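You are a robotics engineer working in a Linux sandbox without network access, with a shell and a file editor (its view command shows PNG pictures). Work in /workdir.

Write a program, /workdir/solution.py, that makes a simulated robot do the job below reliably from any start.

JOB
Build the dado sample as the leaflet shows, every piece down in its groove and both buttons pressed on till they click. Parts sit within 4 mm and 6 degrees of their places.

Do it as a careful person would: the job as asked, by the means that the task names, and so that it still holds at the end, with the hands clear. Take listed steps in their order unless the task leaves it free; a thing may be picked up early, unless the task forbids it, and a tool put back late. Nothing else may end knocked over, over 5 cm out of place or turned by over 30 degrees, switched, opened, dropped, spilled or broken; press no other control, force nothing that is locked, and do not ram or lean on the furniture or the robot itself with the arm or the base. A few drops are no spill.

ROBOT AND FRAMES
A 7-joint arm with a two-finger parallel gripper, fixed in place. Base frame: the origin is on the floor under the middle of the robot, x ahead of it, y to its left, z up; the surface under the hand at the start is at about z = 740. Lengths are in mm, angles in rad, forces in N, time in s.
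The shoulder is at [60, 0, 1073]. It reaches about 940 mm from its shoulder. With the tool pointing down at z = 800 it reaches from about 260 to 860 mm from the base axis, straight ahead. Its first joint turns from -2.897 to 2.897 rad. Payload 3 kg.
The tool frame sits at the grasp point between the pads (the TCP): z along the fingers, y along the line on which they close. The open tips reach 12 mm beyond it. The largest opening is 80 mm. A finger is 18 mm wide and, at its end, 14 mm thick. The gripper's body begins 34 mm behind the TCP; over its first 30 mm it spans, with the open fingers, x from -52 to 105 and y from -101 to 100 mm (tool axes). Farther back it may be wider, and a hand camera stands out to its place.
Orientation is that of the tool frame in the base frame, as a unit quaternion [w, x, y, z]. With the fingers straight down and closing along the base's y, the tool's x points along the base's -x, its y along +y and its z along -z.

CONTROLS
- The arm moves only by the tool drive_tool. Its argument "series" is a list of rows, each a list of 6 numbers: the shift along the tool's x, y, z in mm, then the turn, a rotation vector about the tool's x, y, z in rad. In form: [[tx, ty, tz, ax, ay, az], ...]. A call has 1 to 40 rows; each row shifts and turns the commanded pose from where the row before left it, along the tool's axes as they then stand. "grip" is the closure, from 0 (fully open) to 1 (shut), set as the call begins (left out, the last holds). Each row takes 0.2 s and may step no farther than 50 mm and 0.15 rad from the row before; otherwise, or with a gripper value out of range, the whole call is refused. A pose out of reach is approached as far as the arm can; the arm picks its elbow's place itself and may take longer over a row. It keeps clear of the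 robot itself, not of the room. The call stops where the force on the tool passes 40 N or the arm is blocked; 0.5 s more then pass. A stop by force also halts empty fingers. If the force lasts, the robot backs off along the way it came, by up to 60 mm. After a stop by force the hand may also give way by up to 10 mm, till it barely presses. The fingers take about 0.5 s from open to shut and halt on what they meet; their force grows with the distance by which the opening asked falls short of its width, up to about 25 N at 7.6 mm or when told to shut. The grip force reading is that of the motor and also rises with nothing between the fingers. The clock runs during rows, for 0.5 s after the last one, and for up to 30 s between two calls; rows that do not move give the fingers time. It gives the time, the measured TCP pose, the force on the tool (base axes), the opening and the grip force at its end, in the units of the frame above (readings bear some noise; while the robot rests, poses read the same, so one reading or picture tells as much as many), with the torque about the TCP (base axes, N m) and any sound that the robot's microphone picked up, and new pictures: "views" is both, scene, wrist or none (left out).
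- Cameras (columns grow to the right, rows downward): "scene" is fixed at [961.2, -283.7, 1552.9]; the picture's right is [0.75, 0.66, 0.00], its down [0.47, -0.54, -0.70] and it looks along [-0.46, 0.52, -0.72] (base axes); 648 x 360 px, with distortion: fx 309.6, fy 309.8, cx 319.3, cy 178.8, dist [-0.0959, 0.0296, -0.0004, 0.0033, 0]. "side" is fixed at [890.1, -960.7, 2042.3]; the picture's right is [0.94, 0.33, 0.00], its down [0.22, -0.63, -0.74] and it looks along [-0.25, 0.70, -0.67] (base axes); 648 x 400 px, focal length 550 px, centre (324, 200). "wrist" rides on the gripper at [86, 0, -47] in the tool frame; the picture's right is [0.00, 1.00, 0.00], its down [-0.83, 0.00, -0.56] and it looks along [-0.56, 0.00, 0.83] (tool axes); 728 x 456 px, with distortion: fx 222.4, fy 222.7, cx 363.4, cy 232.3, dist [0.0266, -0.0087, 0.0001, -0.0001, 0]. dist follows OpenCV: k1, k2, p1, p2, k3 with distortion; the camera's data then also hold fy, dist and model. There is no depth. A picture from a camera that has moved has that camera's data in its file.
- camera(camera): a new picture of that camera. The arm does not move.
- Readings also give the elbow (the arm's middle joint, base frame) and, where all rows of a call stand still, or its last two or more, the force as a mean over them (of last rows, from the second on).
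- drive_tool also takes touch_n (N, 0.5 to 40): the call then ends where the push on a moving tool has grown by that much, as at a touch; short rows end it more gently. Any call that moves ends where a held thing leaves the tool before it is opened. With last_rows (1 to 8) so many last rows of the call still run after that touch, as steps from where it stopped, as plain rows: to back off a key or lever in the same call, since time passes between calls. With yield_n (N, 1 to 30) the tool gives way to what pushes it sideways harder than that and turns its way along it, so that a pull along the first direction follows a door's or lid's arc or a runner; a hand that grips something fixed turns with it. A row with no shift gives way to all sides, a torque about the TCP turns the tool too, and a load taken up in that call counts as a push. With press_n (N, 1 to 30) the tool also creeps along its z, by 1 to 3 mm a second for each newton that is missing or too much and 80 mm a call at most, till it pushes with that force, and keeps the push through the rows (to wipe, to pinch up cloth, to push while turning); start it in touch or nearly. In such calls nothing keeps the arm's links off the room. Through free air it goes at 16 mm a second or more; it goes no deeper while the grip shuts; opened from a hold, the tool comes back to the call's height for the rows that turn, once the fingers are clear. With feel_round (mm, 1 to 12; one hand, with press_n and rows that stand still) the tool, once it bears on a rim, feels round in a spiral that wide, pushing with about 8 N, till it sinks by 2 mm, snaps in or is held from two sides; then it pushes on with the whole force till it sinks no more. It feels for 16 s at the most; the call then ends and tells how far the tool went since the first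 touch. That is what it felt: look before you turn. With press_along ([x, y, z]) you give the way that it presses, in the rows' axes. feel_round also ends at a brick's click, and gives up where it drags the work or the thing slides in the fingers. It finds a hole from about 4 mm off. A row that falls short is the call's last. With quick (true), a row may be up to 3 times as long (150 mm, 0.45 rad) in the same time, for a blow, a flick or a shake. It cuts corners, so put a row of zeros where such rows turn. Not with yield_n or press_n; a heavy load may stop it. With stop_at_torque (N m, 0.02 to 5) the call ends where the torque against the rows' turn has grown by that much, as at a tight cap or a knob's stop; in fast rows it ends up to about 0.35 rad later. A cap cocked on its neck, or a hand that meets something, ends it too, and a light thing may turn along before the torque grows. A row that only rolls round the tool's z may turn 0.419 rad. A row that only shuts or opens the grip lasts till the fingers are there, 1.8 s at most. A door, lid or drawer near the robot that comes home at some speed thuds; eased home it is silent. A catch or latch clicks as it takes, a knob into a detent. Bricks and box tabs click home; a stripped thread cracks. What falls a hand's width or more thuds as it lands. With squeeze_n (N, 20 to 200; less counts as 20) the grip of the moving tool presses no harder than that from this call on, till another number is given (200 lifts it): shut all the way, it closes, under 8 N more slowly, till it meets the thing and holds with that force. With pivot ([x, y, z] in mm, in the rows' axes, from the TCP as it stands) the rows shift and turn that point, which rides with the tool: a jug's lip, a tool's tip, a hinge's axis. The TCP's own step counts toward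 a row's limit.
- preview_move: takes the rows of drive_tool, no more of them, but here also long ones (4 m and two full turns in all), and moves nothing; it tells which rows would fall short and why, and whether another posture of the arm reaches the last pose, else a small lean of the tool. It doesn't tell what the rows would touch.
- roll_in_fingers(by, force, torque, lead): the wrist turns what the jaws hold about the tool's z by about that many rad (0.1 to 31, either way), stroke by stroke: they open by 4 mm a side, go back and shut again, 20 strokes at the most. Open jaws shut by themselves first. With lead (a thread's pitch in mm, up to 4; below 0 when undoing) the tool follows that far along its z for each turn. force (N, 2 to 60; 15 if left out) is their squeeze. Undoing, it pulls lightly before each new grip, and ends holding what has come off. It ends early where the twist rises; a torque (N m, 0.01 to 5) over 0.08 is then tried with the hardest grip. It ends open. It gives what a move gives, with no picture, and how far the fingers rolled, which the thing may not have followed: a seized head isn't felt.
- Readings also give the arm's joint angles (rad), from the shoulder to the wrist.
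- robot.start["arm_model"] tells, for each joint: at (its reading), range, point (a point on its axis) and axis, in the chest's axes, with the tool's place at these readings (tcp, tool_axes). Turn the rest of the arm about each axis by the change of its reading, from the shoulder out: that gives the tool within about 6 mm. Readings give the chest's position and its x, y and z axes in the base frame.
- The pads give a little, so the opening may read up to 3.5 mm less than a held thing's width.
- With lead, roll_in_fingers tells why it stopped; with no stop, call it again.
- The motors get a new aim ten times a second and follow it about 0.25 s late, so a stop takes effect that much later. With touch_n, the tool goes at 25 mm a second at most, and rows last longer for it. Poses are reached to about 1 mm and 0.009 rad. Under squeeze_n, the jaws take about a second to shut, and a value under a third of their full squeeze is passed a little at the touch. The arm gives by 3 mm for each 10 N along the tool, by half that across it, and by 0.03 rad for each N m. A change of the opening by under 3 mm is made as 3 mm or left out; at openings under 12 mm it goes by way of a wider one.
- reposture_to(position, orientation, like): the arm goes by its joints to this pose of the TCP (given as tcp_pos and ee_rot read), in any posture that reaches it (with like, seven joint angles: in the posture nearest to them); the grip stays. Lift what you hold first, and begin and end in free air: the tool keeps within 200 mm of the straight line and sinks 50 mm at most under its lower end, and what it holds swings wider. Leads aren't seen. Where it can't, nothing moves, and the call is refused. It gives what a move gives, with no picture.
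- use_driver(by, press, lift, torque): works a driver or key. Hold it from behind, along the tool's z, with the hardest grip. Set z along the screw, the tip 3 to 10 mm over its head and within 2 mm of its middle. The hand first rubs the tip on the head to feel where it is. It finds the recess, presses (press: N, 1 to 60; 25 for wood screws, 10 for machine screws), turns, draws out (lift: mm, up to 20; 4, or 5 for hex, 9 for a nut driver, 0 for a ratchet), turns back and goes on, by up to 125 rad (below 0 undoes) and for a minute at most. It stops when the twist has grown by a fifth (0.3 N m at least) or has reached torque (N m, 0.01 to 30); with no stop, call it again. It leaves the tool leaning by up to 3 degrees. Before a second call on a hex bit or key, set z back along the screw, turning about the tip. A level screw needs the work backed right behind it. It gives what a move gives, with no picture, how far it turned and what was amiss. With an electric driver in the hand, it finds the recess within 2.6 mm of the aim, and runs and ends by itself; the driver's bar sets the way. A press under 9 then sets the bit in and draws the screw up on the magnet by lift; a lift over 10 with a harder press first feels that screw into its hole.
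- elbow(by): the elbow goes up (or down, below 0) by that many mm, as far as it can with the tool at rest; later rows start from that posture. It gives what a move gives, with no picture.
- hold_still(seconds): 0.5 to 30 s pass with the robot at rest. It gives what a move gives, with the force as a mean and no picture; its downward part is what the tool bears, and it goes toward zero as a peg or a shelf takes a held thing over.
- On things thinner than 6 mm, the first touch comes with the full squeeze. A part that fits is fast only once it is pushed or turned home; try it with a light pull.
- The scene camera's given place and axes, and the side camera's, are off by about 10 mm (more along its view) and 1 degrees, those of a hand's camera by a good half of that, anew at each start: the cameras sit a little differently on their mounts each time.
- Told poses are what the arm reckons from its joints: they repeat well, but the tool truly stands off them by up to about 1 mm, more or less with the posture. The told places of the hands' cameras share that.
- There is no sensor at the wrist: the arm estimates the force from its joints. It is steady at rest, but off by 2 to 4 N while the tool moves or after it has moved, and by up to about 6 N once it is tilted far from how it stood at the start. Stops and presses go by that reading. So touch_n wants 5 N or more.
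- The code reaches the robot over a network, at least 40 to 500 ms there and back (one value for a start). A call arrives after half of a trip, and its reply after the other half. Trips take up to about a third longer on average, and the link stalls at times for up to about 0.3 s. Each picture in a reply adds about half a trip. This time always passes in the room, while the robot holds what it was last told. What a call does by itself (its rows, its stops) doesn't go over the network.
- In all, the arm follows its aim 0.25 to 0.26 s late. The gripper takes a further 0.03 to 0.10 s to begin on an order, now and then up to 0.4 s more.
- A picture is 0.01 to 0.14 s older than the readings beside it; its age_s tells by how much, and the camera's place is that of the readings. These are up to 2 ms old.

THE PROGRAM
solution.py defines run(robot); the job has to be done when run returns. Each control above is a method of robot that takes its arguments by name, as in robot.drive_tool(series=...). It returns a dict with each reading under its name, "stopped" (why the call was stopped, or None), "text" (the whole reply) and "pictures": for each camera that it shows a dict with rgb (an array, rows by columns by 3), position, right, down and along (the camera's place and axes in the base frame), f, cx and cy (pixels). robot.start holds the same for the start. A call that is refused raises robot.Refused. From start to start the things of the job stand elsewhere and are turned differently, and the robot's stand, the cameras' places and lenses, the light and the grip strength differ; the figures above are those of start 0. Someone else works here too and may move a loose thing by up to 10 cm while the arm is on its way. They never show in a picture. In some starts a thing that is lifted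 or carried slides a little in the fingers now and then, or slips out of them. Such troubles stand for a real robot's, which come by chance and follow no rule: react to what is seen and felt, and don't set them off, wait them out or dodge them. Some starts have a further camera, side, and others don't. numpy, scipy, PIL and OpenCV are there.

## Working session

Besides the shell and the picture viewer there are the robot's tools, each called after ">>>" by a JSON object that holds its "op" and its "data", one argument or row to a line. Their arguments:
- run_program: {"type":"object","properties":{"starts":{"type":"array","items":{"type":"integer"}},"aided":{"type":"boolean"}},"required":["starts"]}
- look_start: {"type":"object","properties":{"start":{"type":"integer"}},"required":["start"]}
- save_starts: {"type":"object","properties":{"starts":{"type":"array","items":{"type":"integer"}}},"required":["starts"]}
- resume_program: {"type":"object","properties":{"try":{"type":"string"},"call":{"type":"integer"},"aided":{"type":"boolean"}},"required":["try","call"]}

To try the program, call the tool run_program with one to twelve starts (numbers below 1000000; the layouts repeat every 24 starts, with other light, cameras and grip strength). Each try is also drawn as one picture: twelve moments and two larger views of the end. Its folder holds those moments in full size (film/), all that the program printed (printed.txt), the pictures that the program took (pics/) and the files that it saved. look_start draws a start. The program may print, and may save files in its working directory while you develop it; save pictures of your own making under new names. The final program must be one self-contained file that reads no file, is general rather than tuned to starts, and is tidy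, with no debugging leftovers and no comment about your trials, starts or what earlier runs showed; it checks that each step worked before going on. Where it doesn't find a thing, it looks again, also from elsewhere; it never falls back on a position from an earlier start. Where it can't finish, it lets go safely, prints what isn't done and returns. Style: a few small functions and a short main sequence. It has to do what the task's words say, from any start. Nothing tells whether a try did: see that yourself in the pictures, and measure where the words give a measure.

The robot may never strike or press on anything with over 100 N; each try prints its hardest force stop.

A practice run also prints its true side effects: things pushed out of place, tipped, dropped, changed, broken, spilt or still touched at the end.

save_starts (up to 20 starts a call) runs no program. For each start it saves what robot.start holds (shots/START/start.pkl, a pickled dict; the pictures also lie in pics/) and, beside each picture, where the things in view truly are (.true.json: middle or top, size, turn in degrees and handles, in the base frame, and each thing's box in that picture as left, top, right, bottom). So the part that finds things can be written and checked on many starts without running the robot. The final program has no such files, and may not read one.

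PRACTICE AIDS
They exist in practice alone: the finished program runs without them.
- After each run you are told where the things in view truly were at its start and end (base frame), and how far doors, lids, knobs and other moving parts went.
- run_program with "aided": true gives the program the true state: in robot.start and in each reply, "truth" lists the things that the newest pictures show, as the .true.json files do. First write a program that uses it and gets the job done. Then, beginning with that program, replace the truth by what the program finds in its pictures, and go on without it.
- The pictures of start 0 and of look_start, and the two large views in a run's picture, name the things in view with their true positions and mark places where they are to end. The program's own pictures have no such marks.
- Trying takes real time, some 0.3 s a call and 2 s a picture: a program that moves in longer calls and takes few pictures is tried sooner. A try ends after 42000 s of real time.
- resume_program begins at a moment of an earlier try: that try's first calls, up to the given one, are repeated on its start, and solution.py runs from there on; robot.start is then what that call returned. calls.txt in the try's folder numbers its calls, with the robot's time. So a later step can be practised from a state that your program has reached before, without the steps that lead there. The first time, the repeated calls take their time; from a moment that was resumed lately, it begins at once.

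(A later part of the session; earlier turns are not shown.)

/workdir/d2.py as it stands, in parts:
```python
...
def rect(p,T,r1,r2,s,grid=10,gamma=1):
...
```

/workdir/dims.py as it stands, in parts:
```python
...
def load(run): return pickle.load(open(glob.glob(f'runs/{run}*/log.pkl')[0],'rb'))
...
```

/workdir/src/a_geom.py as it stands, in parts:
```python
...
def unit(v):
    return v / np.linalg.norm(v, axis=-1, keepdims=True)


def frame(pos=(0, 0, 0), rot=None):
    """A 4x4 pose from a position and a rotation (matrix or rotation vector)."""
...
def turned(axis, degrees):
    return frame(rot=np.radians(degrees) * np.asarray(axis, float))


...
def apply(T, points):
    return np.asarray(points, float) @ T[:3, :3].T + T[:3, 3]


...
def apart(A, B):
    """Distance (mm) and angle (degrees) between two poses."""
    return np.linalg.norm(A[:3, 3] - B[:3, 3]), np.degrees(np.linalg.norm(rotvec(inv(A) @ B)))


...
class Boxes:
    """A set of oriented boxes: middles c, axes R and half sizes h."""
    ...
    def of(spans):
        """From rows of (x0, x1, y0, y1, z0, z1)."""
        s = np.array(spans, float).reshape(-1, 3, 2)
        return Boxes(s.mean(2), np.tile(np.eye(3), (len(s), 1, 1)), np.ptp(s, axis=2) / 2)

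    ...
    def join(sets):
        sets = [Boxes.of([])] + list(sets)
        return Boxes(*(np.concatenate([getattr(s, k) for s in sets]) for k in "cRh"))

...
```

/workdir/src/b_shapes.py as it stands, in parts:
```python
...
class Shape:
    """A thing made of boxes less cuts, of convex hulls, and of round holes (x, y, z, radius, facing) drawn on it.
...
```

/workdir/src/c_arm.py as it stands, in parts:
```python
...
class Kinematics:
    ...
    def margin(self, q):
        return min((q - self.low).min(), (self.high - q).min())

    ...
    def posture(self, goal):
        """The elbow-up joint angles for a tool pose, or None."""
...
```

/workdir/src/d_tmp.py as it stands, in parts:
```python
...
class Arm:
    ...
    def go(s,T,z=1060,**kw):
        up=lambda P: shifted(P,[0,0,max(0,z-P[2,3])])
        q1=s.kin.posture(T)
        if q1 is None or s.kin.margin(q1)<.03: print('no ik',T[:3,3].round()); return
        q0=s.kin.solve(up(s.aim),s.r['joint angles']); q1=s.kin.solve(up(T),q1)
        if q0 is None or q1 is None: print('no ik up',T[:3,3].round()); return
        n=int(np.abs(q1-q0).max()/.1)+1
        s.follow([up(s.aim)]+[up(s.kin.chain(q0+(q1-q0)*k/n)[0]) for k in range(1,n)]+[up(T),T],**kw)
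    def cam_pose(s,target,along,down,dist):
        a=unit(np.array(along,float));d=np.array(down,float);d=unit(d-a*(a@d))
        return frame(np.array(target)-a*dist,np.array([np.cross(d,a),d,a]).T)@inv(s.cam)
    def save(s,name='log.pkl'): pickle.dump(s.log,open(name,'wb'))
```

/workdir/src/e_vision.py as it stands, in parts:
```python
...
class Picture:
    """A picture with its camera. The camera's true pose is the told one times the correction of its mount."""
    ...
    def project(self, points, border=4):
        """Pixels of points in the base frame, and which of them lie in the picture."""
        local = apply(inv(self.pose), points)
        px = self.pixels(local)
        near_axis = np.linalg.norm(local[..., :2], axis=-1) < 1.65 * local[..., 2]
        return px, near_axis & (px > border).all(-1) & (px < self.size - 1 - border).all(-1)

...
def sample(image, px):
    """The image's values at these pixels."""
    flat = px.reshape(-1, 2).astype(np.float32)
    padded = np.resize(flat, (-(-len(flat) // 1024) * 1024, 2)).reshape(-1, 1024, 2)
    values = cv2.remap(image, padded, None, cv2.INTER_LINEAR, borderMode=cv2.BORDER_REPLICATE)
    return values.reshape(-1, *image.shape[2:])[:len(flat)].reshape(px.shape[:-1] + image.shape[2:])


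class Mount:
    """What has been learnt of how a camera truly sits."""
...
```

View /workdir/v/z.png

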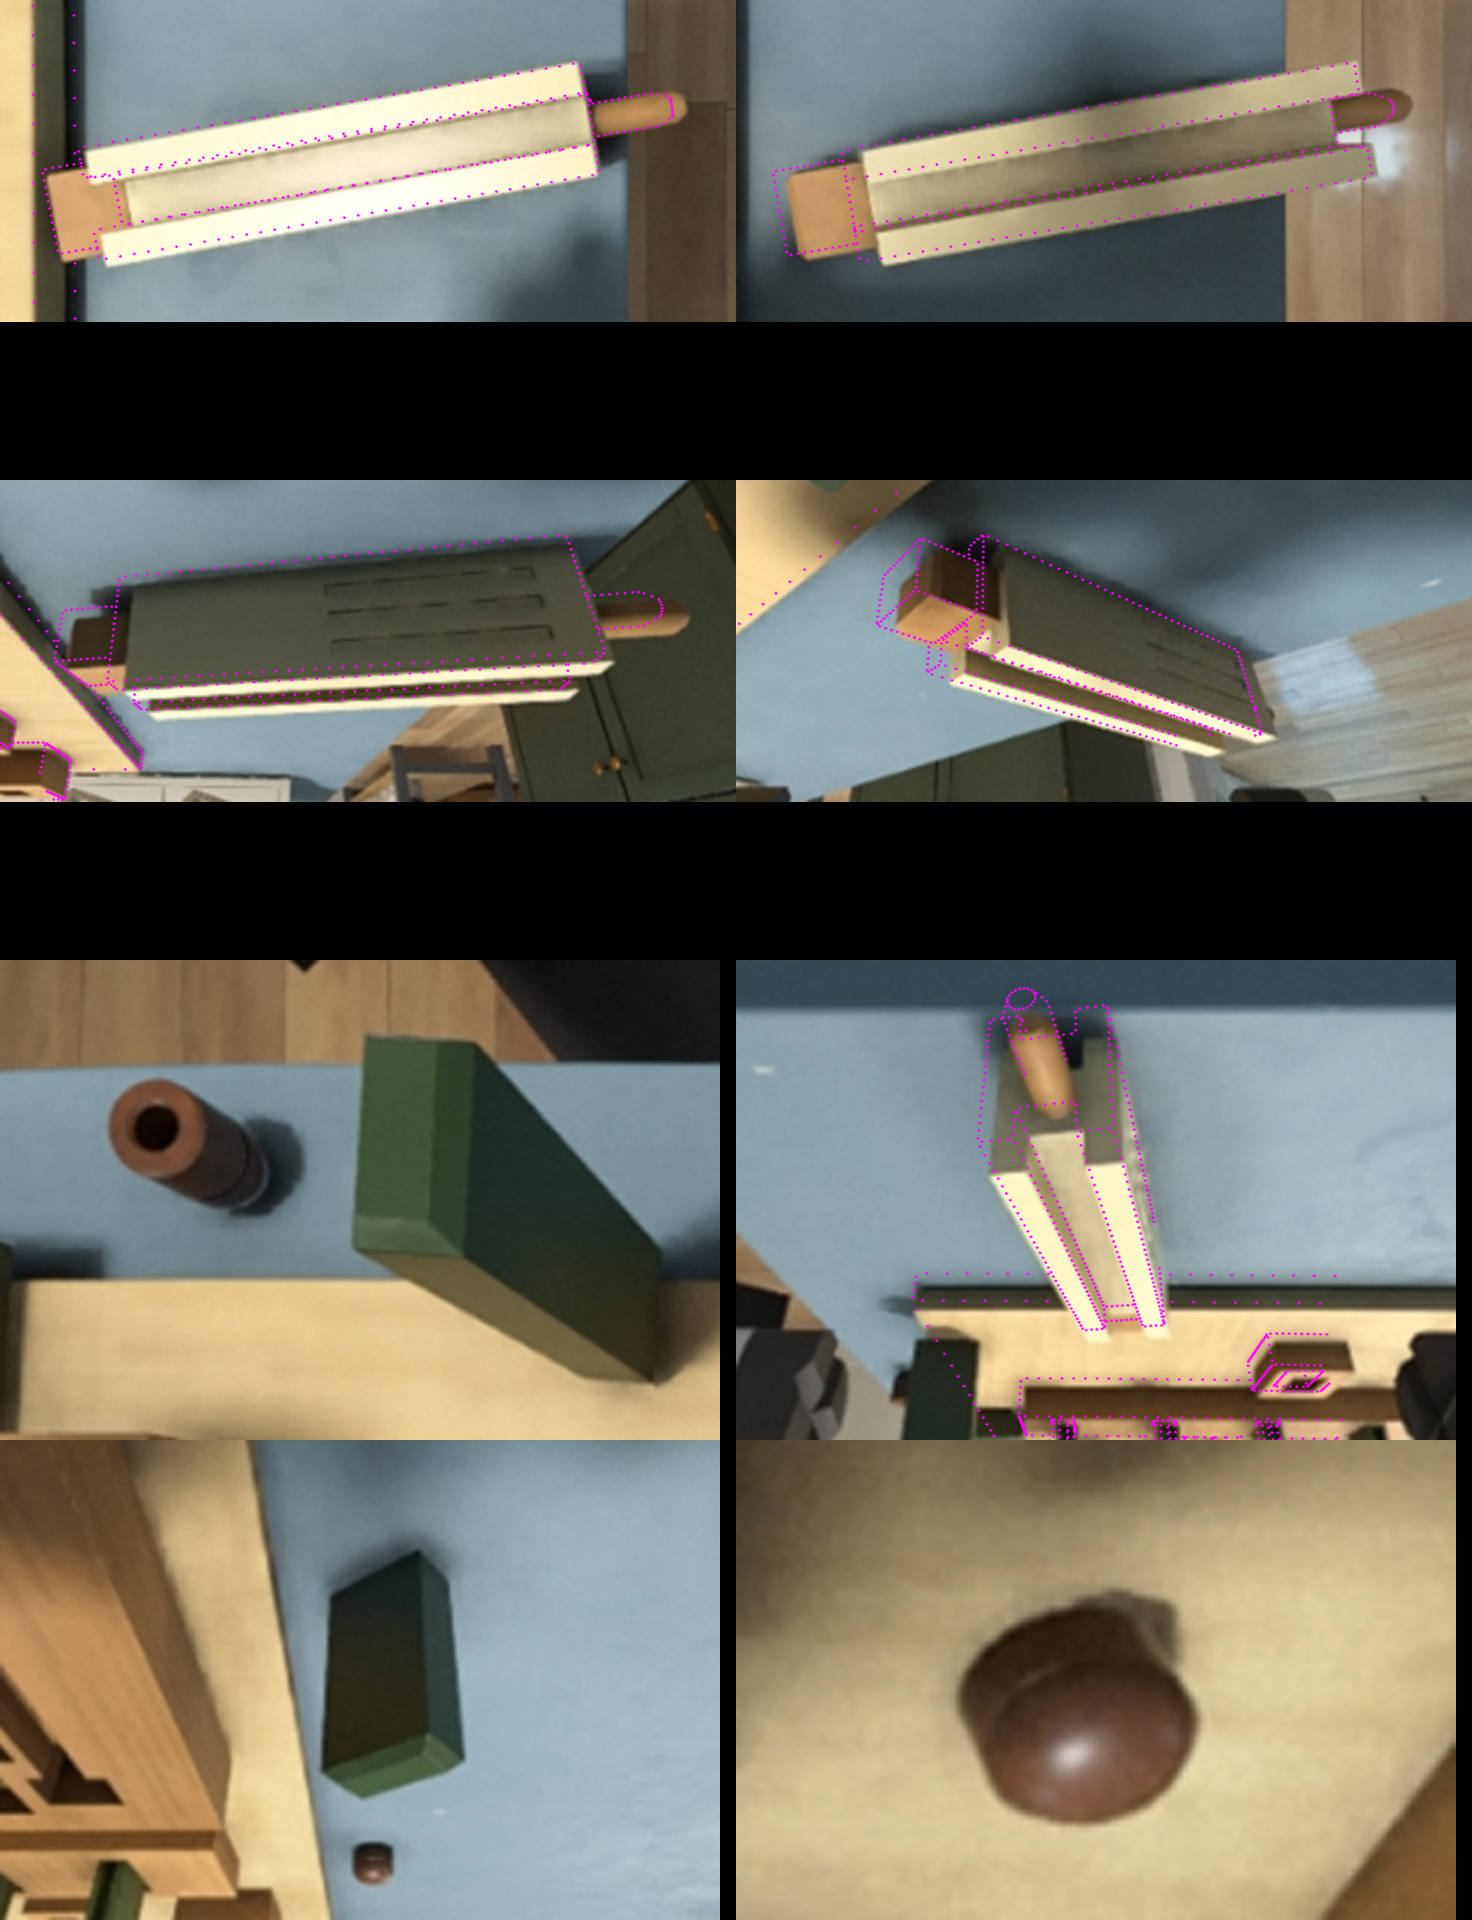

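```bash
cd /workdir
cat > src/b2_kit.py <<'E'


# ---------------------------------------------------------------- the kit (mm; x along the base, y to its back, z up from the board)

def both_ends(span):
    return [span, (-span[1], -span[0], *span[2:])]


TABLE_Z, BOARD_THICK, BASE_TOP = 740.0, 12.0, 30.0
RACK_X, RACK_YS = 265.0, (-200, -140, -80, -20)
BOARD_SPAN = (-430, 430, -262, 66, -BOARD_THICK, 0)
KIT = Shape(
    [BOARD_SPAN, (-186, 186, -55, 45, 0, BASE_TOP), *both_ends((235, 295, -225, 25, 0, 20)),
     *both_ends((334, 386, -98, -62, 0, 14)), *both_ends((334, 386, -16, 36, 0, 26)),
     *both_ends((100, 120, -85, -77, 0, 16)), *both_ends((100, 120, -107, -99, 0, 16))],
    [(-146.5, 146.5, -6.6, 6.6, 20, BASE_TOP), (-136.8, 136.8, -23, -9.8, 20, BASE_TOP),
     (-133.8, 133.8, -41, -25.8, 25, BASE_TOP), *both_ends((146.5, 165.5, -12.5, 12.5, 10, BASE_TOP)),
     *both_ends((139.9, 172.1, -35.6, -18.4, 18, BASE_TOP)),
     *[s for y in RACK_YS for s in both_ends((244, 286, y - 6.6, y + 6.6, 0, 20))],
     *both_ends((343.8, 376.2, -88.6, -71.4, 0, 14)), *both_ends((350.4, 369.6, -2.6, 22.6, 0, 26))], pitch=4)
E
cat > src/f_find.py <<'E'


def spot_board(pictures):
    """The board's rough pose: a warm oblong with blue table all round it, its long side towards the robot."""
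    cell = 10.0
    xs = np.arange(-1100, 1400, cell)
    ground = np.stack([*np.meshgrid(xs, xs), np.full((len(xs),) * 2, TABLE_Z + BOARD_THICK)], -1)
    warmth, count = 0.0, 0.5
    for picture in pictures:
        px, seen = picture.project(ground)
        rgb = sample(picture.smooth, px)
        warmth = warmth + seen * np.tanh(12 * (rgb[..., 0] - rgb[..., 2]) / (rgb.sum(-1) + 60))
        count = count + seen
    warmth = (warmth / count).astype(np.float32)
    board = Boxes.of([BOARD_SPAN])
    dx, dy = np.meshgrid(*[np.arange(-52, 53) * cell] * 2)
    best = (-np.inf, None)
    for yaw in np.radians(np.arange(0, 180, 1.5)):
        out = np.maximum(np.abs(dx * np.cos(yaw) + dy * np.sin(yaw)) - board.h[0, 0],
                         np.abs(dy * np.cos(yaw) - dx * np.sin(yaw)) - board.h[0, 1])
        inside, rim, ring = out < 0, (out < 0) & (out > -40), (out > 0) & (out < 40)
        pattern = 0.5 * inside / inside.sum() + 0.5 * rim / rim.sum() - ring / ring.sum()
        score = cv2.filter2D(warmth, -1, pattern.astype(np.float32), borderType=cv2.BORDER_CONSTANT)
        if score.max() > best[0]:
            best = (score.max(), frame(ground.reshape(-1, 3)[score.argmax()], yaw * Z))
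    score, middle = best
    if middle[:2, 1] @ middle[:2, 3] < 0:
        middle = middle @ turned(Z, 180)
    return middle @ frame((0, -board.c[0, 1], 0)), score
E
cat > t1.py <<'E'
import pickle,glob,json,time
exec(''.join(open(f'src/{n}.py').read() for n in ['a_geom','b_shapes','b2_kit','c_arm','e_vision','f_find']))
def truth(s):
    th={}
    for f in glob.glob(f'shots/{s}/pics/*.true.json'):
        for t in json.load(open(f))['things']: th[(t['name'],tuple(t['centre']))]=t
    return list(th.values())
def truekit(s):
    t=[t for t in truth(s) if t['name']=='skirting board'][0]
    return frame((*t['centre'][:2],752),np.radians(t['yaw'])*Z)@frame((0,92,0))
if __name__=='__main__':
  for s in list(range(26))+[28,48]:
    d=pickle.load(open(f'shots/{s}/start.pkl','rb'))
    out=[]
    for cams in (['scene'],['scene','wrist']):
        T,sc=spot_board([Picture(d['pictures'][c],Mount()) for c in cams])
        out+=[np.round(apart(T,truekit(s)),1),round(float(sc),2)]
    print(s,*out,end=' | ' if s%2==0 else '\n')
E
time python3 t1.py
```

```text
0 [12.7  0. ] 0.84 [1.5 0. ] 0.89 | 1 [17.1  0. ] 0.7 [8.2 0. ] 0.68
2 [15.2  0. ] 0.89 [15.2  0. ] 0.93 | 3 [14.7  0. ] 0.76 [14.7  0. ] 0.94
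4 [27.5  0. ] 0.84 [27.5  0. ] 0.81 | 5 [28.3  0. ] 0.77 [28.3  0. ] 0.72
6 [1.5 0. ] 0.83 [1.5 0. ] 0.83 | 7 [18.7  1.5] 0.85 [21.2  0. ] 0.85
8 [8.2 0. ] 0.72 [8.2 0. ] 0.69 | 9 [26.  0.] 0.73 [16.2  0. ] 0.79
10 [14.5  1.5] 0.53 [6.7 0. ] 0.58 | 11 [33.3  0. ] 0.69 [13.3  1.5] 0.6
12 [7.3 0. ] 0.73 [7.3 0. ] 0.77 | 13 [17.3  0. ] 0.5 [17.3  0. ] 0.55
14 [13.3  0. ] 0.76 [11.  0.] 0.81 | 15 [37.7  1.5] 0.75 [27.8  1.5] 0.73
16 [28.2  0. ] 0.91 [20.5  0. ] 0.9 | 17 [35.  0.] 0.74 [31.  0.] 0.67
18 [6.7 0. ] 0.86 [6.4 0. ] 0.88 | 19 [28.7  0. ] 0.65 [28.7  0. ] 0.61
20 [7.1 0. ] 0.7 [7.1 0. ] 0.8 | 21 [9.5 1.5] 0.69 [9.5 1.5] 0.76
22 [15.1  0. ] 0.66 [13.5  0. ] 0.76 | 23 [22.6  0. ] 0.9 [8.5 0. ] 0.9
24 [13.9  0. ] 0.56 [13.9  0. ] 0.73 | 25 [14.6  0. ] 0.91 [15.2  0. ] 0.86
28 [35.8  0. ] 0.92 [21.7  0. ] 0.92 | 48 [8.8 0. ] 0.65 [8.8 0. ] 0.75 | 
real	0m17.810s
user	0m17.773s
sys	0m0.180s
```

```bash
cd /workdir
cat > tmain.py <<'E'
SURVEY=[((0,-130),(0,-90),Y),((-380,-220),(-360,-80),Y),((-380,20),(-330,-60),X),((-100,40),(-100,-80),-Y),((380,20),(330,-60),-X),((380,-220),(360,-80),Y),((130,-280),(130,-20),Y)]
def run(robot):
    A=Arm(robot)
    B,sc=spot_board([Picture(p,Mount()) for p in robot.start['pictures'].values()])
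    for eye,tgt,down in SURVEY:
        eye=apply(B,(*eye,420));tgt=apply(B,(*tgt,0));down=B[:3,:3]@down
        for pull,roll in sorted(itertools.product(range(0,400,40),(0,30,-30,60,-60,180)),key=lambda c:c[0]+abs(c[1])):
            e=eye-pull*unit(eye*(1,1,0))
            T=A.cam_pose(tgt,tgt-e,turned(Z,roll)[:3,:3]@down,np.linalg.norm(tgt-e))
            q=A.kin.posture(T)
            if q is not None and A.kin.margin(q)>.2: break
        A.go(T,views='wrist')
    A.log=[dict(robot.start)]+A.log
    A.save()
E
cat src/a_geom.py src/b_shapes.py src/b2_kit.py src/c_arm.py src/e_vision.py src/f_find.py src/d_tmp.py tmain.py > solution.py
```

```text
(no output)
```

>>> {"op": "run_program", "data": {
  "starts": [0,1,2,3,4,5,6,7,8,9,10,11]
}}

```text
start 0: the program ran to its end; ended at 37 s after 8 calls; force stops 0; side effects: none; picture: runs/008_start0/film.png
truly, at the start (base frame, mm): beadboard middle [251.0, 414.0, 813.0], turned -45.0 degrees; beadboard middle [294.0, 456.0, 813.0], turned -45.0 degrees; beadboard middle [336.0, 498.0, 813.0], turned -45.0 degrees; beadboard middle [378.0, 541.0, 813.0], turned -45.0 degrees; fluted post middle [381.0, 647.0, 841.0], turned 50.0 degrees; plinth block middle [209.0, 475.0, 783.0], turned 130.0 degrees; beadboard middle [626.0, 39.0, 813.0], turned -45.0 degrees; beadboard middle [668.0, 81.0, 813.0], turned -45.0 degrees; beadboard middle [711.0, 124.0, 813.0], turned -45.0 degrees; beadboard middle [753.0, 166.0, 813.0], turned -45.0 degrees; fluted post middle [792.0, 270.0, 829.0], turned 122.0 degrees; plinth block middle [845.0, 173.0, 783.0], turned 131.0 degrees; skirting board middle [515.0, 303.0, 776.0], turned -45.0 degrees; shoe moulding middle [484.0, 271.0, 761.0],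 turned -45.0 degrees; grooved top rail middle [450.0, 237.0, 766.0], turned -45.0 degrees; chair rail middle [408.0, 196.0, 761.0], turned -45.0 degrees
truly, at the end (base frame, mm): beadboard middle [251.0, 414.0, 813.0], turned -45.0 degrees; beadboard middle [294.0, 456.0, 813.0], turned -45.0 degrees; beadboard middle [336.0, 498.0, 813.0], turned -45.0 degrees; beadboard middle [378.0, 541.0, 813.0], turned -45.0 degrees; fluted post middle [381.0, 647.0, 841.0], turned 50.0 degrees; plinth block middle [209.0, 475.0, 783.0], turned 130.0 degrees; beadboard middle [626.0, 39.0, 813.0], turned -45.0 degrees; beadboard middle [668.0, 81.0, 813.0], turned -45.0 degrees; beadboard middle [711.0, 124.0, 813.0], turned -45.0 degrees; beadboard middle [753.0, 166.0, 813.0], turned -45.0 degrees; fluted post middle [792.0, 270.0, 829.0], turned 122.0 degrees; plinth block middle [845.0, 173.0, 783.0], turned 131.0 degrees; skirting board middle [515.0, 303.0, 776.0], turned -45.0 degrees; shoe moulding middle [484.0, 271.0, 761.0], turned -45.0 degrees; grooved top rail middle [450.0, 237.0, 766.0], turned -45.0 degrees; chair rail middle [408.0, 196.0, 761.0], turned -45.0 degrees

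start 1: the program ran to its end; ended at 38 s after 8 calls; force stops 0; side effects: none; picture: runs/008_start1/film.png
truly, at the start (base frame, mm): beadboard middle [216.0, 449.0, 813.0], turned -45.0 degrees; beadboard middle [258.0, 491.0, 813.0], turned -45.0 degrees; beadboard middle [301.0, 534.0, 813.0], turned -45.0 degrees; beadboard middle [343.0, 576.0, 813.0], turned -45.0 degrees; fluted post middle [106.0, 544.0, 841.0], turned 35.0 degrees; plinth block middle [264.0, 421.0, 783.0], turned -151.0 degrees; beadboard middle [590.0, 74.0, 813.0], turned -45.0 degrees; beadboard middle [633.0, 117.0, 813.0], turned -45.0 degrees; beadboard middle [675.0, 159.0, 813.0], turned -45.0 degrees; beadboard middle [718.0, 202.0, 813.0], turned -45.0 degrees; fluted post middle [592.0, -12.0, 841.0], turned -70.0 degrees; plinth block middle [659.0, 59.0, 783.0], turned -9.0 degrees; skirting board middle [479.0, 338.0, 776.0], turned -45.0 degrees; shoe moulding middle [448.0, 307.0, 761.0], turned -45.0 degrees; grooved top rail middle [414.0, 273.0, 766.0], turned -45.0 degrees; chair rail middle [216.0, 312.0, 749.0], turned 136.0 degrees
truly, at the end (base frame, mm): beadboard middle [216.0, 449.0, 813.0], turned -45.0 degrees; beadboard middle [258.0, 491.0, 813.0], turned -45.0 degrees; beadboard middle [301.0, 534.0, 813.0], turned -45.0 degrees; beadboard middle [343.0, 576.0, 813.0], turned -45.0 degrees; fluted post middle [106.0, 544.0, 841.0], turned 35.0 degrees; plinth block middle [264.0, 421.0, 783.0], turned -151.0 degrees; beadboard middle [590.0, 74.0, 813.0], turned -45.0 degrees; beadboard middle [633.0, 117.0, 813.0], turned -45.0 degrees; beadboard middle [675.0, 159.0, 813.0], turned -45.0 degrees; beadboard middle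 [718.0, 202.0, 813.0], turned -45.0 degrees; fluted post middle [592.0, -12.0, 841.0], turned -70.0 degrees; plinth block middle [659.0, 59.0, 783.0], turned -9.0 degrees; skirting board middle [479.0, 338.0, 776.0], turned -45.0 degrees; shoe moulding middle [448.0, 307.0, 761.0], turned -45.0 degrees; grooved top rail middle [414.0, 273.0, 766.0], turned -45.0 degrees; chair rail middle [216.0, 312.0, 749.0], turned 136.0 degrees

start 2: the program ran to its end; ended at 37 s after 8 calls; force stops 0; side effects: none; picture: runs/008_start2/film.png
truly, at the start (base frame, mm): beadboard middle [216.0, 449.0, 813.0], turned -45.0 degrees; beadboard middle [258.0, 491.0, 813.0], turned -45.0 degrees; beadboard middle [301.0, 534.0, 813.0], turned -45.0 degrees; beadboard middle [343.0, 576.0, 813.0], turned -45.0 degrees; fluted post middle [291.0, 727.0, 841.0], turned 168.0 degrees; plinth block middle [150.0, 519.0, 783.0], turned -43.0 degrees; beadboard middle [590.0, 74.0, 813.0], turned -45.0 degrees; beadboard middle [633.0, 117.0, 813.0], turned -45.0 degrees; beadboard middle [675.0, 159.0, 813.0], turned -45.0 degrees; beadboard middle [718.0, 202.0, 813.0], turned -45.0 degrees; fluted post middle [871.0, 133.0, 841.0], turned -128.0 degrees; plinth block middle [655.0, -47.0, 783.0], turned 105.0 degrees; skirting board middle [479.0, 338.0, 776.0], turned -45.0 degrees; shoe moulding middle [448.0, 307.0, 761.0], turned -45.0 degrees; grooved top rail middle [414.0, 273.0, 766.0], turned -45.0 degrees; chair rail middle [373.0, 231.0, 761.0], turned -45.0 degrees
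truly, at the end (base frame, mm): beadboard middle [216.0, 449.0, 813.0], turned -45.0 degrees; beadboard middle [258.0, 491.0, 813.0], turned -45.0 degrees; beadboard middle [301.0, 534.0, 813.0], turned -45.0 degrees; beadboard middle [343.0, 576.0, 813.0], turned -45.0 degrees; fluted post middle [291.0, 727.0, 841.0], turned 168.0 degrees; plinth block middle [150.0, 519.0, 783.0], turned -43.0 degrees; beadboard middle [590.0, 74.0, 813.0], turned -45.0 degrees; beadboard middle [633.0, 117.0, 813.0], turned -45.0 degrees; beadboard middle [675.0, 159.0, 813.0], turned -45.0 degrees; beadboard middle [718.0, 202.0, 813.0], turned -45.0 degrees; fluted post middle [871.0, 133.0, 841.0], turned -128.0 degrees; plinth block middle [655.0, -47.0, 783.0], turned 105.0 degrees; skirting board middle [479.0, 338.0, 776.0], turned -45.0 degrees; shoe moulding middle [448.0, 307.0, 761.0], turned -45.0 degrees; grooved top rail middle [414.0, 273.0, 766.0], turned -45.0 degrees; chair rail middle [373.0, 231.0, 761.0], turned -45.0 degrees

start 3: the program ran to its end; ended at 40 s after 8 calls; force stops 0; side effects: none; picture: runs/008_start3/film.png
truly, at the start (base frame, mm): beadboard middle [216.0, 449.0, 813.0], turned -45.0 degrees; beadboard middle [258.0, 491.0, 813.0], turned -45.0 degrees; beadboard middle [301.0, 534.0, 813.0], turned -45.0 degrees; beadboard middle [343.0, 576.0, 813.0], turned -45.0 degrees; fluted post middle [151.0, 504.0, 841.0], turned 94.0 degrees; plinth block middle [402.0, 624.0, 783.0], turned -144.0 degrees; beadboard middle [590.0, 74.0, 813.0], turned -45.0 degrees; beadboard middle [633.0, 117.0, 813.0], turned -45.0 degrees; beadboard middle [675.0, 159.0, 813.0], turned -45.0 degrees; beadboard middle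 [718.0, 202.0, 813.0], turned -45.0 degrees; fluted post middle [791.0, 200.0, 841.0], turned 27.0 degrees; plinth block middle [584.0, 173.0, 783.0], turned 33.0 degrees; skirting board middle [479.0, 338.0, 776.0], turned -45.0 degrees; shoe moulding middle [448.0, 307.0, 761.0], turned -45.0 degrees; grooved top rail middle [414.0, 273.0, 766.0], turned -45.0 degrees; chair rail middle [373.0, 231.0, 761.0], turned -45.0 degrees
truly, at the end (base frame, mm): beadboard middle [216.0, 449.0, 813.0], turned -45.0 degrees; beadboard middle [258.0, 491.0, 813.0], turned -45.0 degrees; beadboard middle [301.0, 534.0, 813.0], turned -45.0 degrees; beadboard middle [343.0, 576.0, 813.0], turned -45.0 degrees; fluted post middle [151.0, 504.0, 841.0], turned 94.0 degrees; plinth block middle [402.0, 624.0, 783.0], turned -144.0 degrees; beadboard middle [590.0, 74.0, 813.0], turned -45.0 degrees; beadboard middle [633.0, 117.0, 813.0], turned -45.0 degrees; beadboard middle [675.0, 159.0, 813.0], turned -45.0 degrees; beadboard middle [718.0, 202.0, 813.0], turned -45.0 degrees; fluted post middle [791.0, 200.0, 841.0], turned 27.0 degrees; plinth block middle [584.0, 173.0, 783.0], turned 33.0 degrees; skirting board middle [479.0, 338.0, 776.0], turned -45.0 degrees; shoe moulding middle [448.0, 307.0, 761.0], turned -45.0 degrees; grooved top rail middle [414.0, 273.0, 766.0], turned -45.0 degrees; chair rail middle [373.0, 231.0, 761.0], turned -45.0 degrees

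start 4: the program ran to its end; ended at 38 s after 8 calls; force stops 0; side effects: none; picture: runs/008_start4/film.png
truly, at the start (base frame, mm): beadboard middle [357.0, 449.0, 813.0], turned -45.0 degrees; beadboard middle [400.0, 491.0, 813.0], turned -45.0 degrees; beadboard middle [442.0, 534.0, 813.0], turned -45.0 degrees; beadboard middle [484.0, 576.0, 813.0], turned -45.0 degrees; fluted post middle [250.0, 737.0, 758.0], turned -47.0 degrees; plinth block middle [310.0, 507.0, 783.0], turned 56.0 degrees; beadboard middle [732.0, 74.0, 813.0], turned -45.0 degrees; beadboard middle [774.0, 117.0, 813.0], turned -45.0 degrees; beadboard middle [817.0, 159.0, 813.0], turned -45.0 degrees; beadboard middle [859.0, 202.0, 813.0], turned -45.0 degrees; fluted post middle [753.0, 207.0, 841.0], turned 82.0 degrees; plinth block middle [725.0, 144.0, 783.0], turned 13.0 degrees; skirting board middle [621.0, 338.0, 776.0], turned -45.0 degrees; shoe moulding middle [590.0, 307.0, 761.0], turned -45.0 degrees; grooved top rail middle [556.0, 273.0, 766.0], turned -45.0 degrees; chair rail middle [514.0, 231.0, 761.0], turned -45.0 degrees
truly, at the end (base frame, mm): beadboard middle [357.0, 449.0, 813.0], turned -45.0 degrees; beadboard middle [400.0, 491.0, 813.0], turned -45.0 degrees; beadboard middle [442.0, 534.0, 813.0], turned -45.0 degrees; beadboard middle [484.0, 576.0, 813.0], turned -45.0 degrees; fluted post middle [250.0, 737.0, 758.0], turned -47.0 degrees; plinth block middle [310.0, 507.0, 783.0], turned 56.0 degrees; beadboard middle [732.0, 74.0, 813.0], turned -45.0 degrees; beadboard middle [774.0, 117.0, 813.0], turned -45.0 degrees; beadboard middle [817.0, 159.0, 813.0], turned -45.0 degrees; beadboard middle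 [859.0, 202.0, 813.0], turned -45.0 degrees; fluted post middle [753.0, 207.0, 841.0], turned 82.0 degrees; plinth block middle [725.0, 144.0, 783.0], turned 13.0 degrees; skirting board middle [621.0, 338.0, 776.0], turned -45.0 degrees; shoe moulding middle [590.0, 307.0, 761.0], turned -45.0 degrees; grooved top rail middle [556.0, 273.0, 766.0], turned -45.0 degrees; chair rail middle [514.0, 231.0, 761.0], turned -45.0 degrees

start 5: the program ran to its end; ended at 36 s after 8 calls; force stops 0; side effects: none; picture: runs/008_start5/film.png
truly, at the start (base frame, mm): beadboard middle [322.0, 484.0, 813.0], turned -45.0 degrees; beadboard middle [364.0, 527.0, 813.0], turned -45.0 degrees; beadboard middle [407.0, 569.0, 813.0], turned -45.0 degrees; beadboard middle [449.0, 612.0, 813.0], turned -45.0 degrees; fluted post middle [380.0, 619.0, 841.0], turned -38.0 degrees; plinth block middle [195.0, 628.0, 771.0], turned 73.0 degrees; beadboard middle [697.0, 109.0, 813.0], turned -45.0 degrees; beadboard middle [739.0, 152.0, 813.0], turned -45.0 degrees; beadboard middle [781.0, 194.0, 813.0], turned -45.0 degrees; beadboard middle [824.0, 237.0, 813.0], turned -45.0 degrees; fluted post middle [897.0, 90.0, 841.0], turned -146.0 degrees; plinth block middle [609.0, 54.0, 771.0], turned 7.0 degrees; skirting board middle [586.0, 373.0, 776.0], turned -45.0 degrees; shoe moulding middle [566.0, 319.0, 761.0], turned -43.0 degrees; grooved top rail middle [520.0, 308.0, 766.0], turned -45.0 degrees; chair rail middle [479.0, 266.0, 761.0], turned -45.0 degrees
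truly, at the end (base frame, mm): beadboard middle [322.0, 484.0, 813.0], turned -45.0 degrees; beadboard middle [364.0, 527.0, 813.0], turned -45.0 degrees; beadboard middle [407.0, 569.0, 813.0], turned -45.0 degrees; beadboard middle [449.0, 612.0, 813.0], turned -45.0 degrees; fluted post middle [380.0, 619.0, 841.0], turned -38.0 degrees; plinth block middle [195.0, 628.0, 771.0], turned 73.0 degrees; beadboard middle [697.0, 109.0, 813.0], turned -45.0 degrees; beadboard middle [739.0, 152.0, 813.0], turned -45.0 degrees; beadboard middle [781.0, 194.0, 813.0], turned -45.0 degrees; beadboard middle [824.0, 237.0, 813.0], turned -45.0 degrees; fluted post middle [897.0, 90.0, 841.0], turned -146.0 degrees; plinth block middle [609.0, 54.0, 771.0], turned 7.0 degrees; skirting board middle [586.0, 373.0, 776.0], turned -45.0 degrees; shoe moulding middle [566.0, 319.0, 761.0], turned -43.0 degrees; grooved top rail middle [520.0, 308.0, 766.0], turned -45.0 degrees; chair rail middle [479.0, 266.0, 761.0], turned -45.0 degrees

start 6: the program ran to its end; ended at 39 s after 8 calls; force stops 0; side effects: none; picture: runs/008_start6/film.png
truly, at the start (base frame, mm): beadboard middle [251.0, 414.0, 813.0], turned -45.0 degrees; beadboard middle [294.0, 456.0, 813.0], turned -45.0 degrees; beadboard middle [336.0, 498.0, 813.0], turned -45.0 degrees; beadboard middle [378.0, 541.0, 813.0], turned -45.0 degrees; fluted post middle [81.0, 633.0, 755.0], turned -139.0 degrees; plinth block middle [184.0, 661.0, 748.0], turned -163.0 degrees; beadboard middle [626.0, 39.0, 813.0], turned -45.0 degrees; beadboard middle [668.0, 81.0, 813.0], turned -45.0 degrees; beadboard middle [711.0, 124.0, 813.0], turned -45.0 degrees; beadboard middle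 [753.0, 166.0, 813.0], turned -45.0 degrees; fluted post middle [690.0, -2.0, 841.0], turned 82.0 degrees; plinth block middle [528.0, 66.0, 783.0], turned -73.0 degrees; skirting board middle [515.0, 303.0, 776.0], turned -45.0 degrees; shoe moulding middle [484.0, 271.0, 761.0], turned -45.0 degrees; grooved top rail middle [421.0, 279.0, 766.0], turned 137.0 degrees; chair rail middle [323.0, 230.0, 758.0], turned 129.0 degrees
truly, at the end (base frame, mm): beadboard middle [251.0, 414.0, 813.0], turned -45.0 degrees; beadboard middle [294.0, 456.0, 813.0], turned -45.0 degrees; beadboard middle [336.0, 498.0, 813.0], turned -45.0 degrees; beadboard middle [378.0, 541.0, 813.0], turned -45.0 degrees; fluted post middle [81.0, 633.0, 755.0], turned -139.0 degrees; plinth block middle [184.0, 661.0, 748.0], turned -163.0 degrees; beadboard middle [626.0, 39.0, 813.0], turned -45.0 degrees; beadboard middle [668.0, 81.0, 813.0], turned -45.0 degrees; beadboard middle [711.0, 124.0, 813.0], turned -45.0 degrees; beadboard middle [753.0, 166.0, 813.0], turned -45.0 degrees; fluted post middle [690.0, -2.0, 841.0], turned 82.0 degrees; plinth block middle [528.0, 66.0, 783.0], turned -73.0 degrees; skirting board middle [515.0, 303.0, 776.0], turned -45.0 degrees; shoe moulding middle [484.0, 271.0, 761.0], turned -45.0 degrees; grooved top rail middle [421.0, 279.0, 766.0], turned 137.0 degrees; chair rail middle [323.0, 230.0, 758.0], turned 129.0 degrees

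start 7: the program ran to its end; ended at 37 s after 8 calls; force stops 0; side effects: none; picture: runs/008_start7/film.png
truly, at the start (base frame, mm): beadboard middle [145.0, 590.0, 813.0], turned -45.0 degrees; beadboard middle [187.0, 633.0, 813.0], turned -45.0 degrees; beadboard middle [230.0, 675.0, 813.0], turned -45.0 degrees; beadboard middle [272.0, 718.0, 813.0], turned -45.0 degrees; fluted post middle [98.0, 571.0, 841.0], turned 99.0 degrees; plinth block middle [41.0, 711.0, 783.0], turned -23.0 degrees; beadboard middle [520.0, 216.0, 813.0], turned -45.0 degrees; beadboard middle [562.0, 258.0, 813.0], turned -45.0 degrees; beadboard middle [605.0, 301.0, 813.0], turned -45.0 degrees; beadboard middle [647.0, 343.0, 813.0], turned -45.0 degrees; fluted post middle [648.0, 410.0, 841.0], turned -54.0 degrees; plinth block middle [481.0, 134.0, 771.0], turned -61.0 degrees; skirting board middle [409.0, 479.0, 776.0], turned -45.0 degrees; shoe moulding middle [378.0, 448.0, 761.0], turned -45.0 degrees; grooved top rail middle [366.0, 399.0, 766.0], turned 134.0 degrees; chair rail middle [302.0, 373.0, 761.0], turned -45.0 degrees
truly, at the end (base frame, mm): beadboard middle [145.0, 590.0, 813.0], turned -45.0 degrees; beadboard middle [187.0, 633.0, 813.0], turned -45.0 degrees; beadboard middle [230.0, 675.0, 813.0], turned -45.0 degrees; beadboard middle [272.0, 718.0, 813.0], turned -45.0 degrees; fluted post middle [98.0, 571.0, 841.0], turned 99.0 degrees; plinth block middle [41.0, 711.0, 783.0], turned -23.0 degrees; beadboard middle [520.0, 216.0, 813.0], turned -45.0 degrees; beadboard middle [562.0, 258.0, 813.0], turned -45.0 degrees; beadboard middle [605.0, 301.0, 813.0], turned -45.0 degrees; beadboard middle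 [647.0, 343.0, 813.0], turned -45.0 degrees; fluted post middle [648.0, 410.0, 841.0], turned -54.0 degrees; plinth block middle [481.0, 134.0, 771.0], turned -61.0 degrees; skirting board middle [409.0, 479.0, 776.0], turned -45.0 degrees; shoe moulding middle [378.0, 448.0, 761.0], turned -45.0 degrees; grooved top rail middle [366.0, 399.0, 766.0], turned 134.0 degrees; chair rail middle [302.0, 373.0, 761.0], turned -45.0 degrees

start 8: the program ran to its end; ended at 39 s after 8 calls; force stops 0; side effects: none; picture: runs/008_start8/film.png
truly, at the start (base frame, mm): beadboard middle [428.0, 378.0, 813.0], turned -45.0 degrees; beadboard middle [470.0, 421.0, 813.0], turned -45.0 degrees; beadboard middle [513.0, 463.0, 813.0], turned -45.0 degrees; beadboard middle [555.0, 506.0, 813.0], turned -45.0 degrees; fluted post middle [344.0, 486.0, 841.0], turned 46.0 degrees; plinth block middle [396.0, 327.0, 783.0], turned 87.0 degrees; beadboard middle [803.0, 4.0, 813.0], turned -45.0 degrees; beadboard middle [845.0, 46.0, 813.0], turned -45.0 degrees; beadboard middle [887.0, 88.0, 813.0], turned -45.0 degrees; beadboard middle [930.0, 131.0, 813.0], turned -45.0 degrees; fluted post middle [959.0, -37.0, 841.0], turned 161.0 degrees; plinth block middle [762.0, 71.0, 783.0], turned -106.0 degrees; skirting board middle [692.0, 267.0, 776.0], turned -45.0 degrees; shoe moulding middle [660.0, 236.0, 761.0], turned -45.0 degrees; grooved top rail middle [626.0, 202.0, 766.0], turned -45.0 degrees; chair rail middle [614.0, 129.0, 761.0], turned 134.0 degrees
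truly, at the end (base frame, mm): beadboard middle [428.0, 378.0, 813.0], turned -45.0 degrees; beadboard middle [470.0, 421.0, 813.0], turned -45.0 degrees; beadboard middle [513.0, 463.0, 813.0], turned -45.0 degrees; beadboard middle [555.0, 506.0, 813.0], turned -45.0 degrees; fluted post middle [344.0, 486.0, 841.0], turned 46.0 degrees; plinth block middle [396.0, 327.0, 783.0], turned 87.0 degrees; beadboard middle [803.0, 4.0, 813.0], turned -45.0 degrees; beadboard middle [845.0, 46.0, 813.0], turned -45.0 degrees; beadboard middle [887.0, 88.0, 813.0], turned -45.0 degrees; beadboard middle [930.0, 131.0, 813.0], turned -45.0 degrees; fluted post middle [959.0, -37.0, 841.0], turned 161.0 degrees; plinth block middle [762.0, 71.0, 783.0], turned -106.0 degrees; skirting board middle [692.0, 267.0, 776.0], turned -45.0 degrees; shoe moulding middle [660.0, 236.0, 761.0], turned -45.0 degrees; grooved top rail middle [626.0, 202.0, 766.0], turned -45.0 degrees; chair rail middle [614.0, 129.0, 761.0], turned 134.0 degrees

start 9: the program ran to its end; ended at 36 s after 8 calls; force stops 0; side effects: none; picture: runs/008_start9/film.png
truly, at the start (base frame, mm): beadboard middle [449.0, -286.0, 813.0], turned -135.0 degrees; beadboard middle [492.0, -329.0, 813.0], turned -135.0 degrees; beadboard middle [534.0, -371.0, 813.0], turned -135.0 degrees; beadboard middle [576.0, -413.0, 813.0], turned -135.0 degrees; fluted post middle [706.0, -274.0, 829.0], turned 65.0 degrees; plinth block middle [685.0, -216.0, 755.0], turned -140.0 degrees; beadboard middle [75.0, -661.0, 813.0], turned -135.0 degrees; beadboard middle [117.0, -704.0, 813.0], turned -135.0 degrees; beadboard middle [159.0, -746.0, 813.0], turned -135.0 degrees; beadboard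 middle [202.0, -788.0, 813.0], turned -135.0 degrees; fluted post middle [55.0, -543.0, 829.0], turned -45.0 degrees; plinth block middle [373.0, -799.0, 755.0], turned -22.0 degrees; skirting board middle [338.0, -550.0, 776.0], turned -135.0 degrees; shoe moulding middle [307.0, -519.0, 761.0], turned -135.0 degrees; grooved top rail middle [273.0, -485.0, 766.0], turned -135.0 degrees; chair rail middle [231.0, -443.0, 761.0], turned -135.0 degrees
truly, at the end (base frame, mm): beadboard middle [449.0, -286.0, 813.0], turned -135.0 degrees; beadboard middle [492.0, -329.0, 813.0], turned -135.0 degrees; beadboard middle [534.0, -371.0, 813.0], turned -135.0 degrees; beadboard middle [576.0, -413.0, 813.0], turned -135.0 degrees; fluted post middle [706.0, -274.0, 829.0], turned 65.0 degrees; plinth block middle [685.0, -216.0, 755.0], turned -140.0 degrees; beadboard middle [75.0, -661.0, 813.0], turned -135.0 degrees; beadboard middle [117.0, -704.0, 813.0], turned -135.0 degrees; beadboard middle [159.0, -746.0, 813.0], turned -135.0 degrees; beadboard middle [202.0, -788.0, 813.0], turned -135.0 degrees; fluted post middle [55.0, -543.0, 829.0], turned -45.0 degrees; plinth block middle [373.0, -799.0, 755.0], turned -22.0 degrees; skirting board middle [338.0, -550.0, 776.0], turned -135.0 degrees; shoe moulding middle [307.0, -519.0, 761.0], turned -135.0 degrees; grooved top rail middle [273.0, -485.0, 766.0], turned -135.0 degrees; chair rail middle [231.0, -443.0, 761.0], turned -135.0 degrees

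start 10: the program ran to its end; ended at 36 s after 8 calls; force stops 0; side effects: none; picture: runs/008_start10/film.png
truly, at the start (base frame, mm): beadboard middle [145.0, 520.0, 813.0], turned -45.0 degrees; beadboard middle [188.0, 562.0, 813.0], turned -45.0 degrees; beadboard middle [230.0, 605.0, 813.0], turned -45.0 degrees; beadboard middle [272.0, 647.0, 813.0], turned -45.0 degrees; fluted post middle [168.0, 759.0, 841.0], turned 6.0 degrees; plinth block middle [54.0, 725.0, 748.0], turned 61.0 degrees; beadboard middle [520.0, 145.0, 813.0], turned -45.0 degrees; beadboard middle [562.0, 187.0, 813.0], turned -45.0 degrees; beadboard middle [605.0, 230.0, 813.0], turned -45.0 degrees; beadboard middle [647.0, 272.0, 813.0], turned -45.0 degrees; fluted post middle [576.0, 53.0, 841.0], turned -76.0 degrees; plinth block middle [724.0, 375.0, 748.0], turned 95.0 degrees; skirting board middle [409.0, 409.0, 776.0], turned -45.0 degrees; shoe moulding middle [378.0, 378.0, 761.0], turned -45.0 degrees; grooved top rail middle [344.0, 344.0, 766.0], turned -45.0 degrees; chair rail middle [235.0, 324.0, 758.0], turned -51.0 degrees
truly, at the end (base frame, mm): beadboard middle [145.0, 520.0, 813.0], turned -45.0 degrees; beadboard middle [188.0, 562.0, 813.0], turned -45.0 degrees; beadboard middle [230.0, 605.0, 813.0], turned -45.0 degrees; beadboard middle [272.0, 647.0, 813.0], turned -45.0 degrees; fluted post middle [168.0, 759.0, 841.0], turned 6.0 degrees; plinth block middle [54.0, 725.0, 748.0], turned 61.0 degrees; beadboard middle [520.0, 145.0, 813.0], turned -45.0 degrees; beadboard middle [562.0, 187.0, 813.0], turned -45.0 degrees; beadboard middle [605.0, 230.0, 813.0], turned -45.0 degrees; beadboard middle [647.0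, 272.0, 813.0], turned -45.0 degrees; fluted post middle [576.0, 53.0, 841.0], turned -76.0 degrees; plinth block middle [724.0, 375.0, 748.0], turned 95.0 degrees; skirting board middle [409.0, 409.0, 776.0], turned -45.0 degrees; shoe moulding middle [378.0, 378.0, 761.0], turned -45.0 degrees; grooved top rail middle [344.0, 344.0, 766.0], turned -45.0 degrees; chair rail middle [235.0, 324.0, 758.0], turned -51.0 degrees

start 11: the program ran to its end; ended at 38 s after 8 calls; force stops 0; side effects: none; picture: runs/008_start11/film.png
truly, at the start (base frame, mm): beadboard middle [286.0, 378.0, 813.0], turned -45.0 degrees; beadboard middle [329.0, 421.0, 813.0], turned -45.0 degrees; beadboard middle [371.0, 463.0, 813.0], turned -45.0 degrees; beadboard middle [414.0, 505.0, 813.0], turned -45.0 degrees; fluted post middle [103.0, 581.0, 758.0], turned -43.0 degrees; plinth block middle [163.0, 422.0, 783.0], turned -139.0 degrees; beadboard middle [661.0, 3.0, 813.0], turned -45.0 degrees; beadboard middle [704.0, 46.0, 813.0], turned -45.0 degrees; beadboard middle [746.0, 88.0, 813.0], turned -45.0 degrees; beadboard middle [788.0, 131.0, 813.0], turned -45.0 degrees; fluted post middle [963.0, 51.0, 829.0], turned 7.0 degrees; plinth block middle [760.0, 324.0, 771.0], turned 81.0 degrees; skirting board middle [550.0, 267.0, 776.0], turned -45.0 degrees; shoe moulding middle [519.0, 236.0, 761.0], turned -45.0 degrees; grooved top rail middle [485.0, 202.0, 766.0], turned -45.0 degrees; chair rail middle [391.0, 186.0, 761.0], turned 131.0 degrees
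truly, at the end (base frame, mm): beadboard middle [286.0, 378.0, 813.0], turned -45.0 degrees; beadboard middle [329.0, 421.0, 813.0], turned -45.0 degrees; beadboard middle [371.0, 463.0, 813.0], turned -45.0 degrees; beadboard middle [414.0, 505.0, 813.0], turned -45.0 degrees; fluted post middle [103.0, 581.0, 758.0], turned -43.0 degrees; plinth block middle [163.0, 422.0, 783.0], turned -139.0 degrees; beadboard middle [661.0, 3.0, 813.0], turned -45.0 degrees; beadboard middle [704.0, 46.0, 813.0], turned -45.0 degrees; beadboard middle [746.0, 88.0, 813.0], turned -45.0 degrees; beadboard middle [788.0, 131.0, 813.0], turned -45.0 degrees; fluted post middle [963.0, 51.0, 829.0], turned 7.0 degrees; plinth block middle [760.0, 324.0, 771.0], turned 81.0 degrees; skirting board middle [550.0, 267.0, 776.0], turned -45.0 degrees; shoe moulding middle [519.0, 236.0, 761.0], turned -45.0 degrees; grooved top rail middle [485.0, 202.0, 766.0], turned -45.0 degrees; chair rail middle [391.0, 186.0, 761.0], turned 131.0 degrees
```

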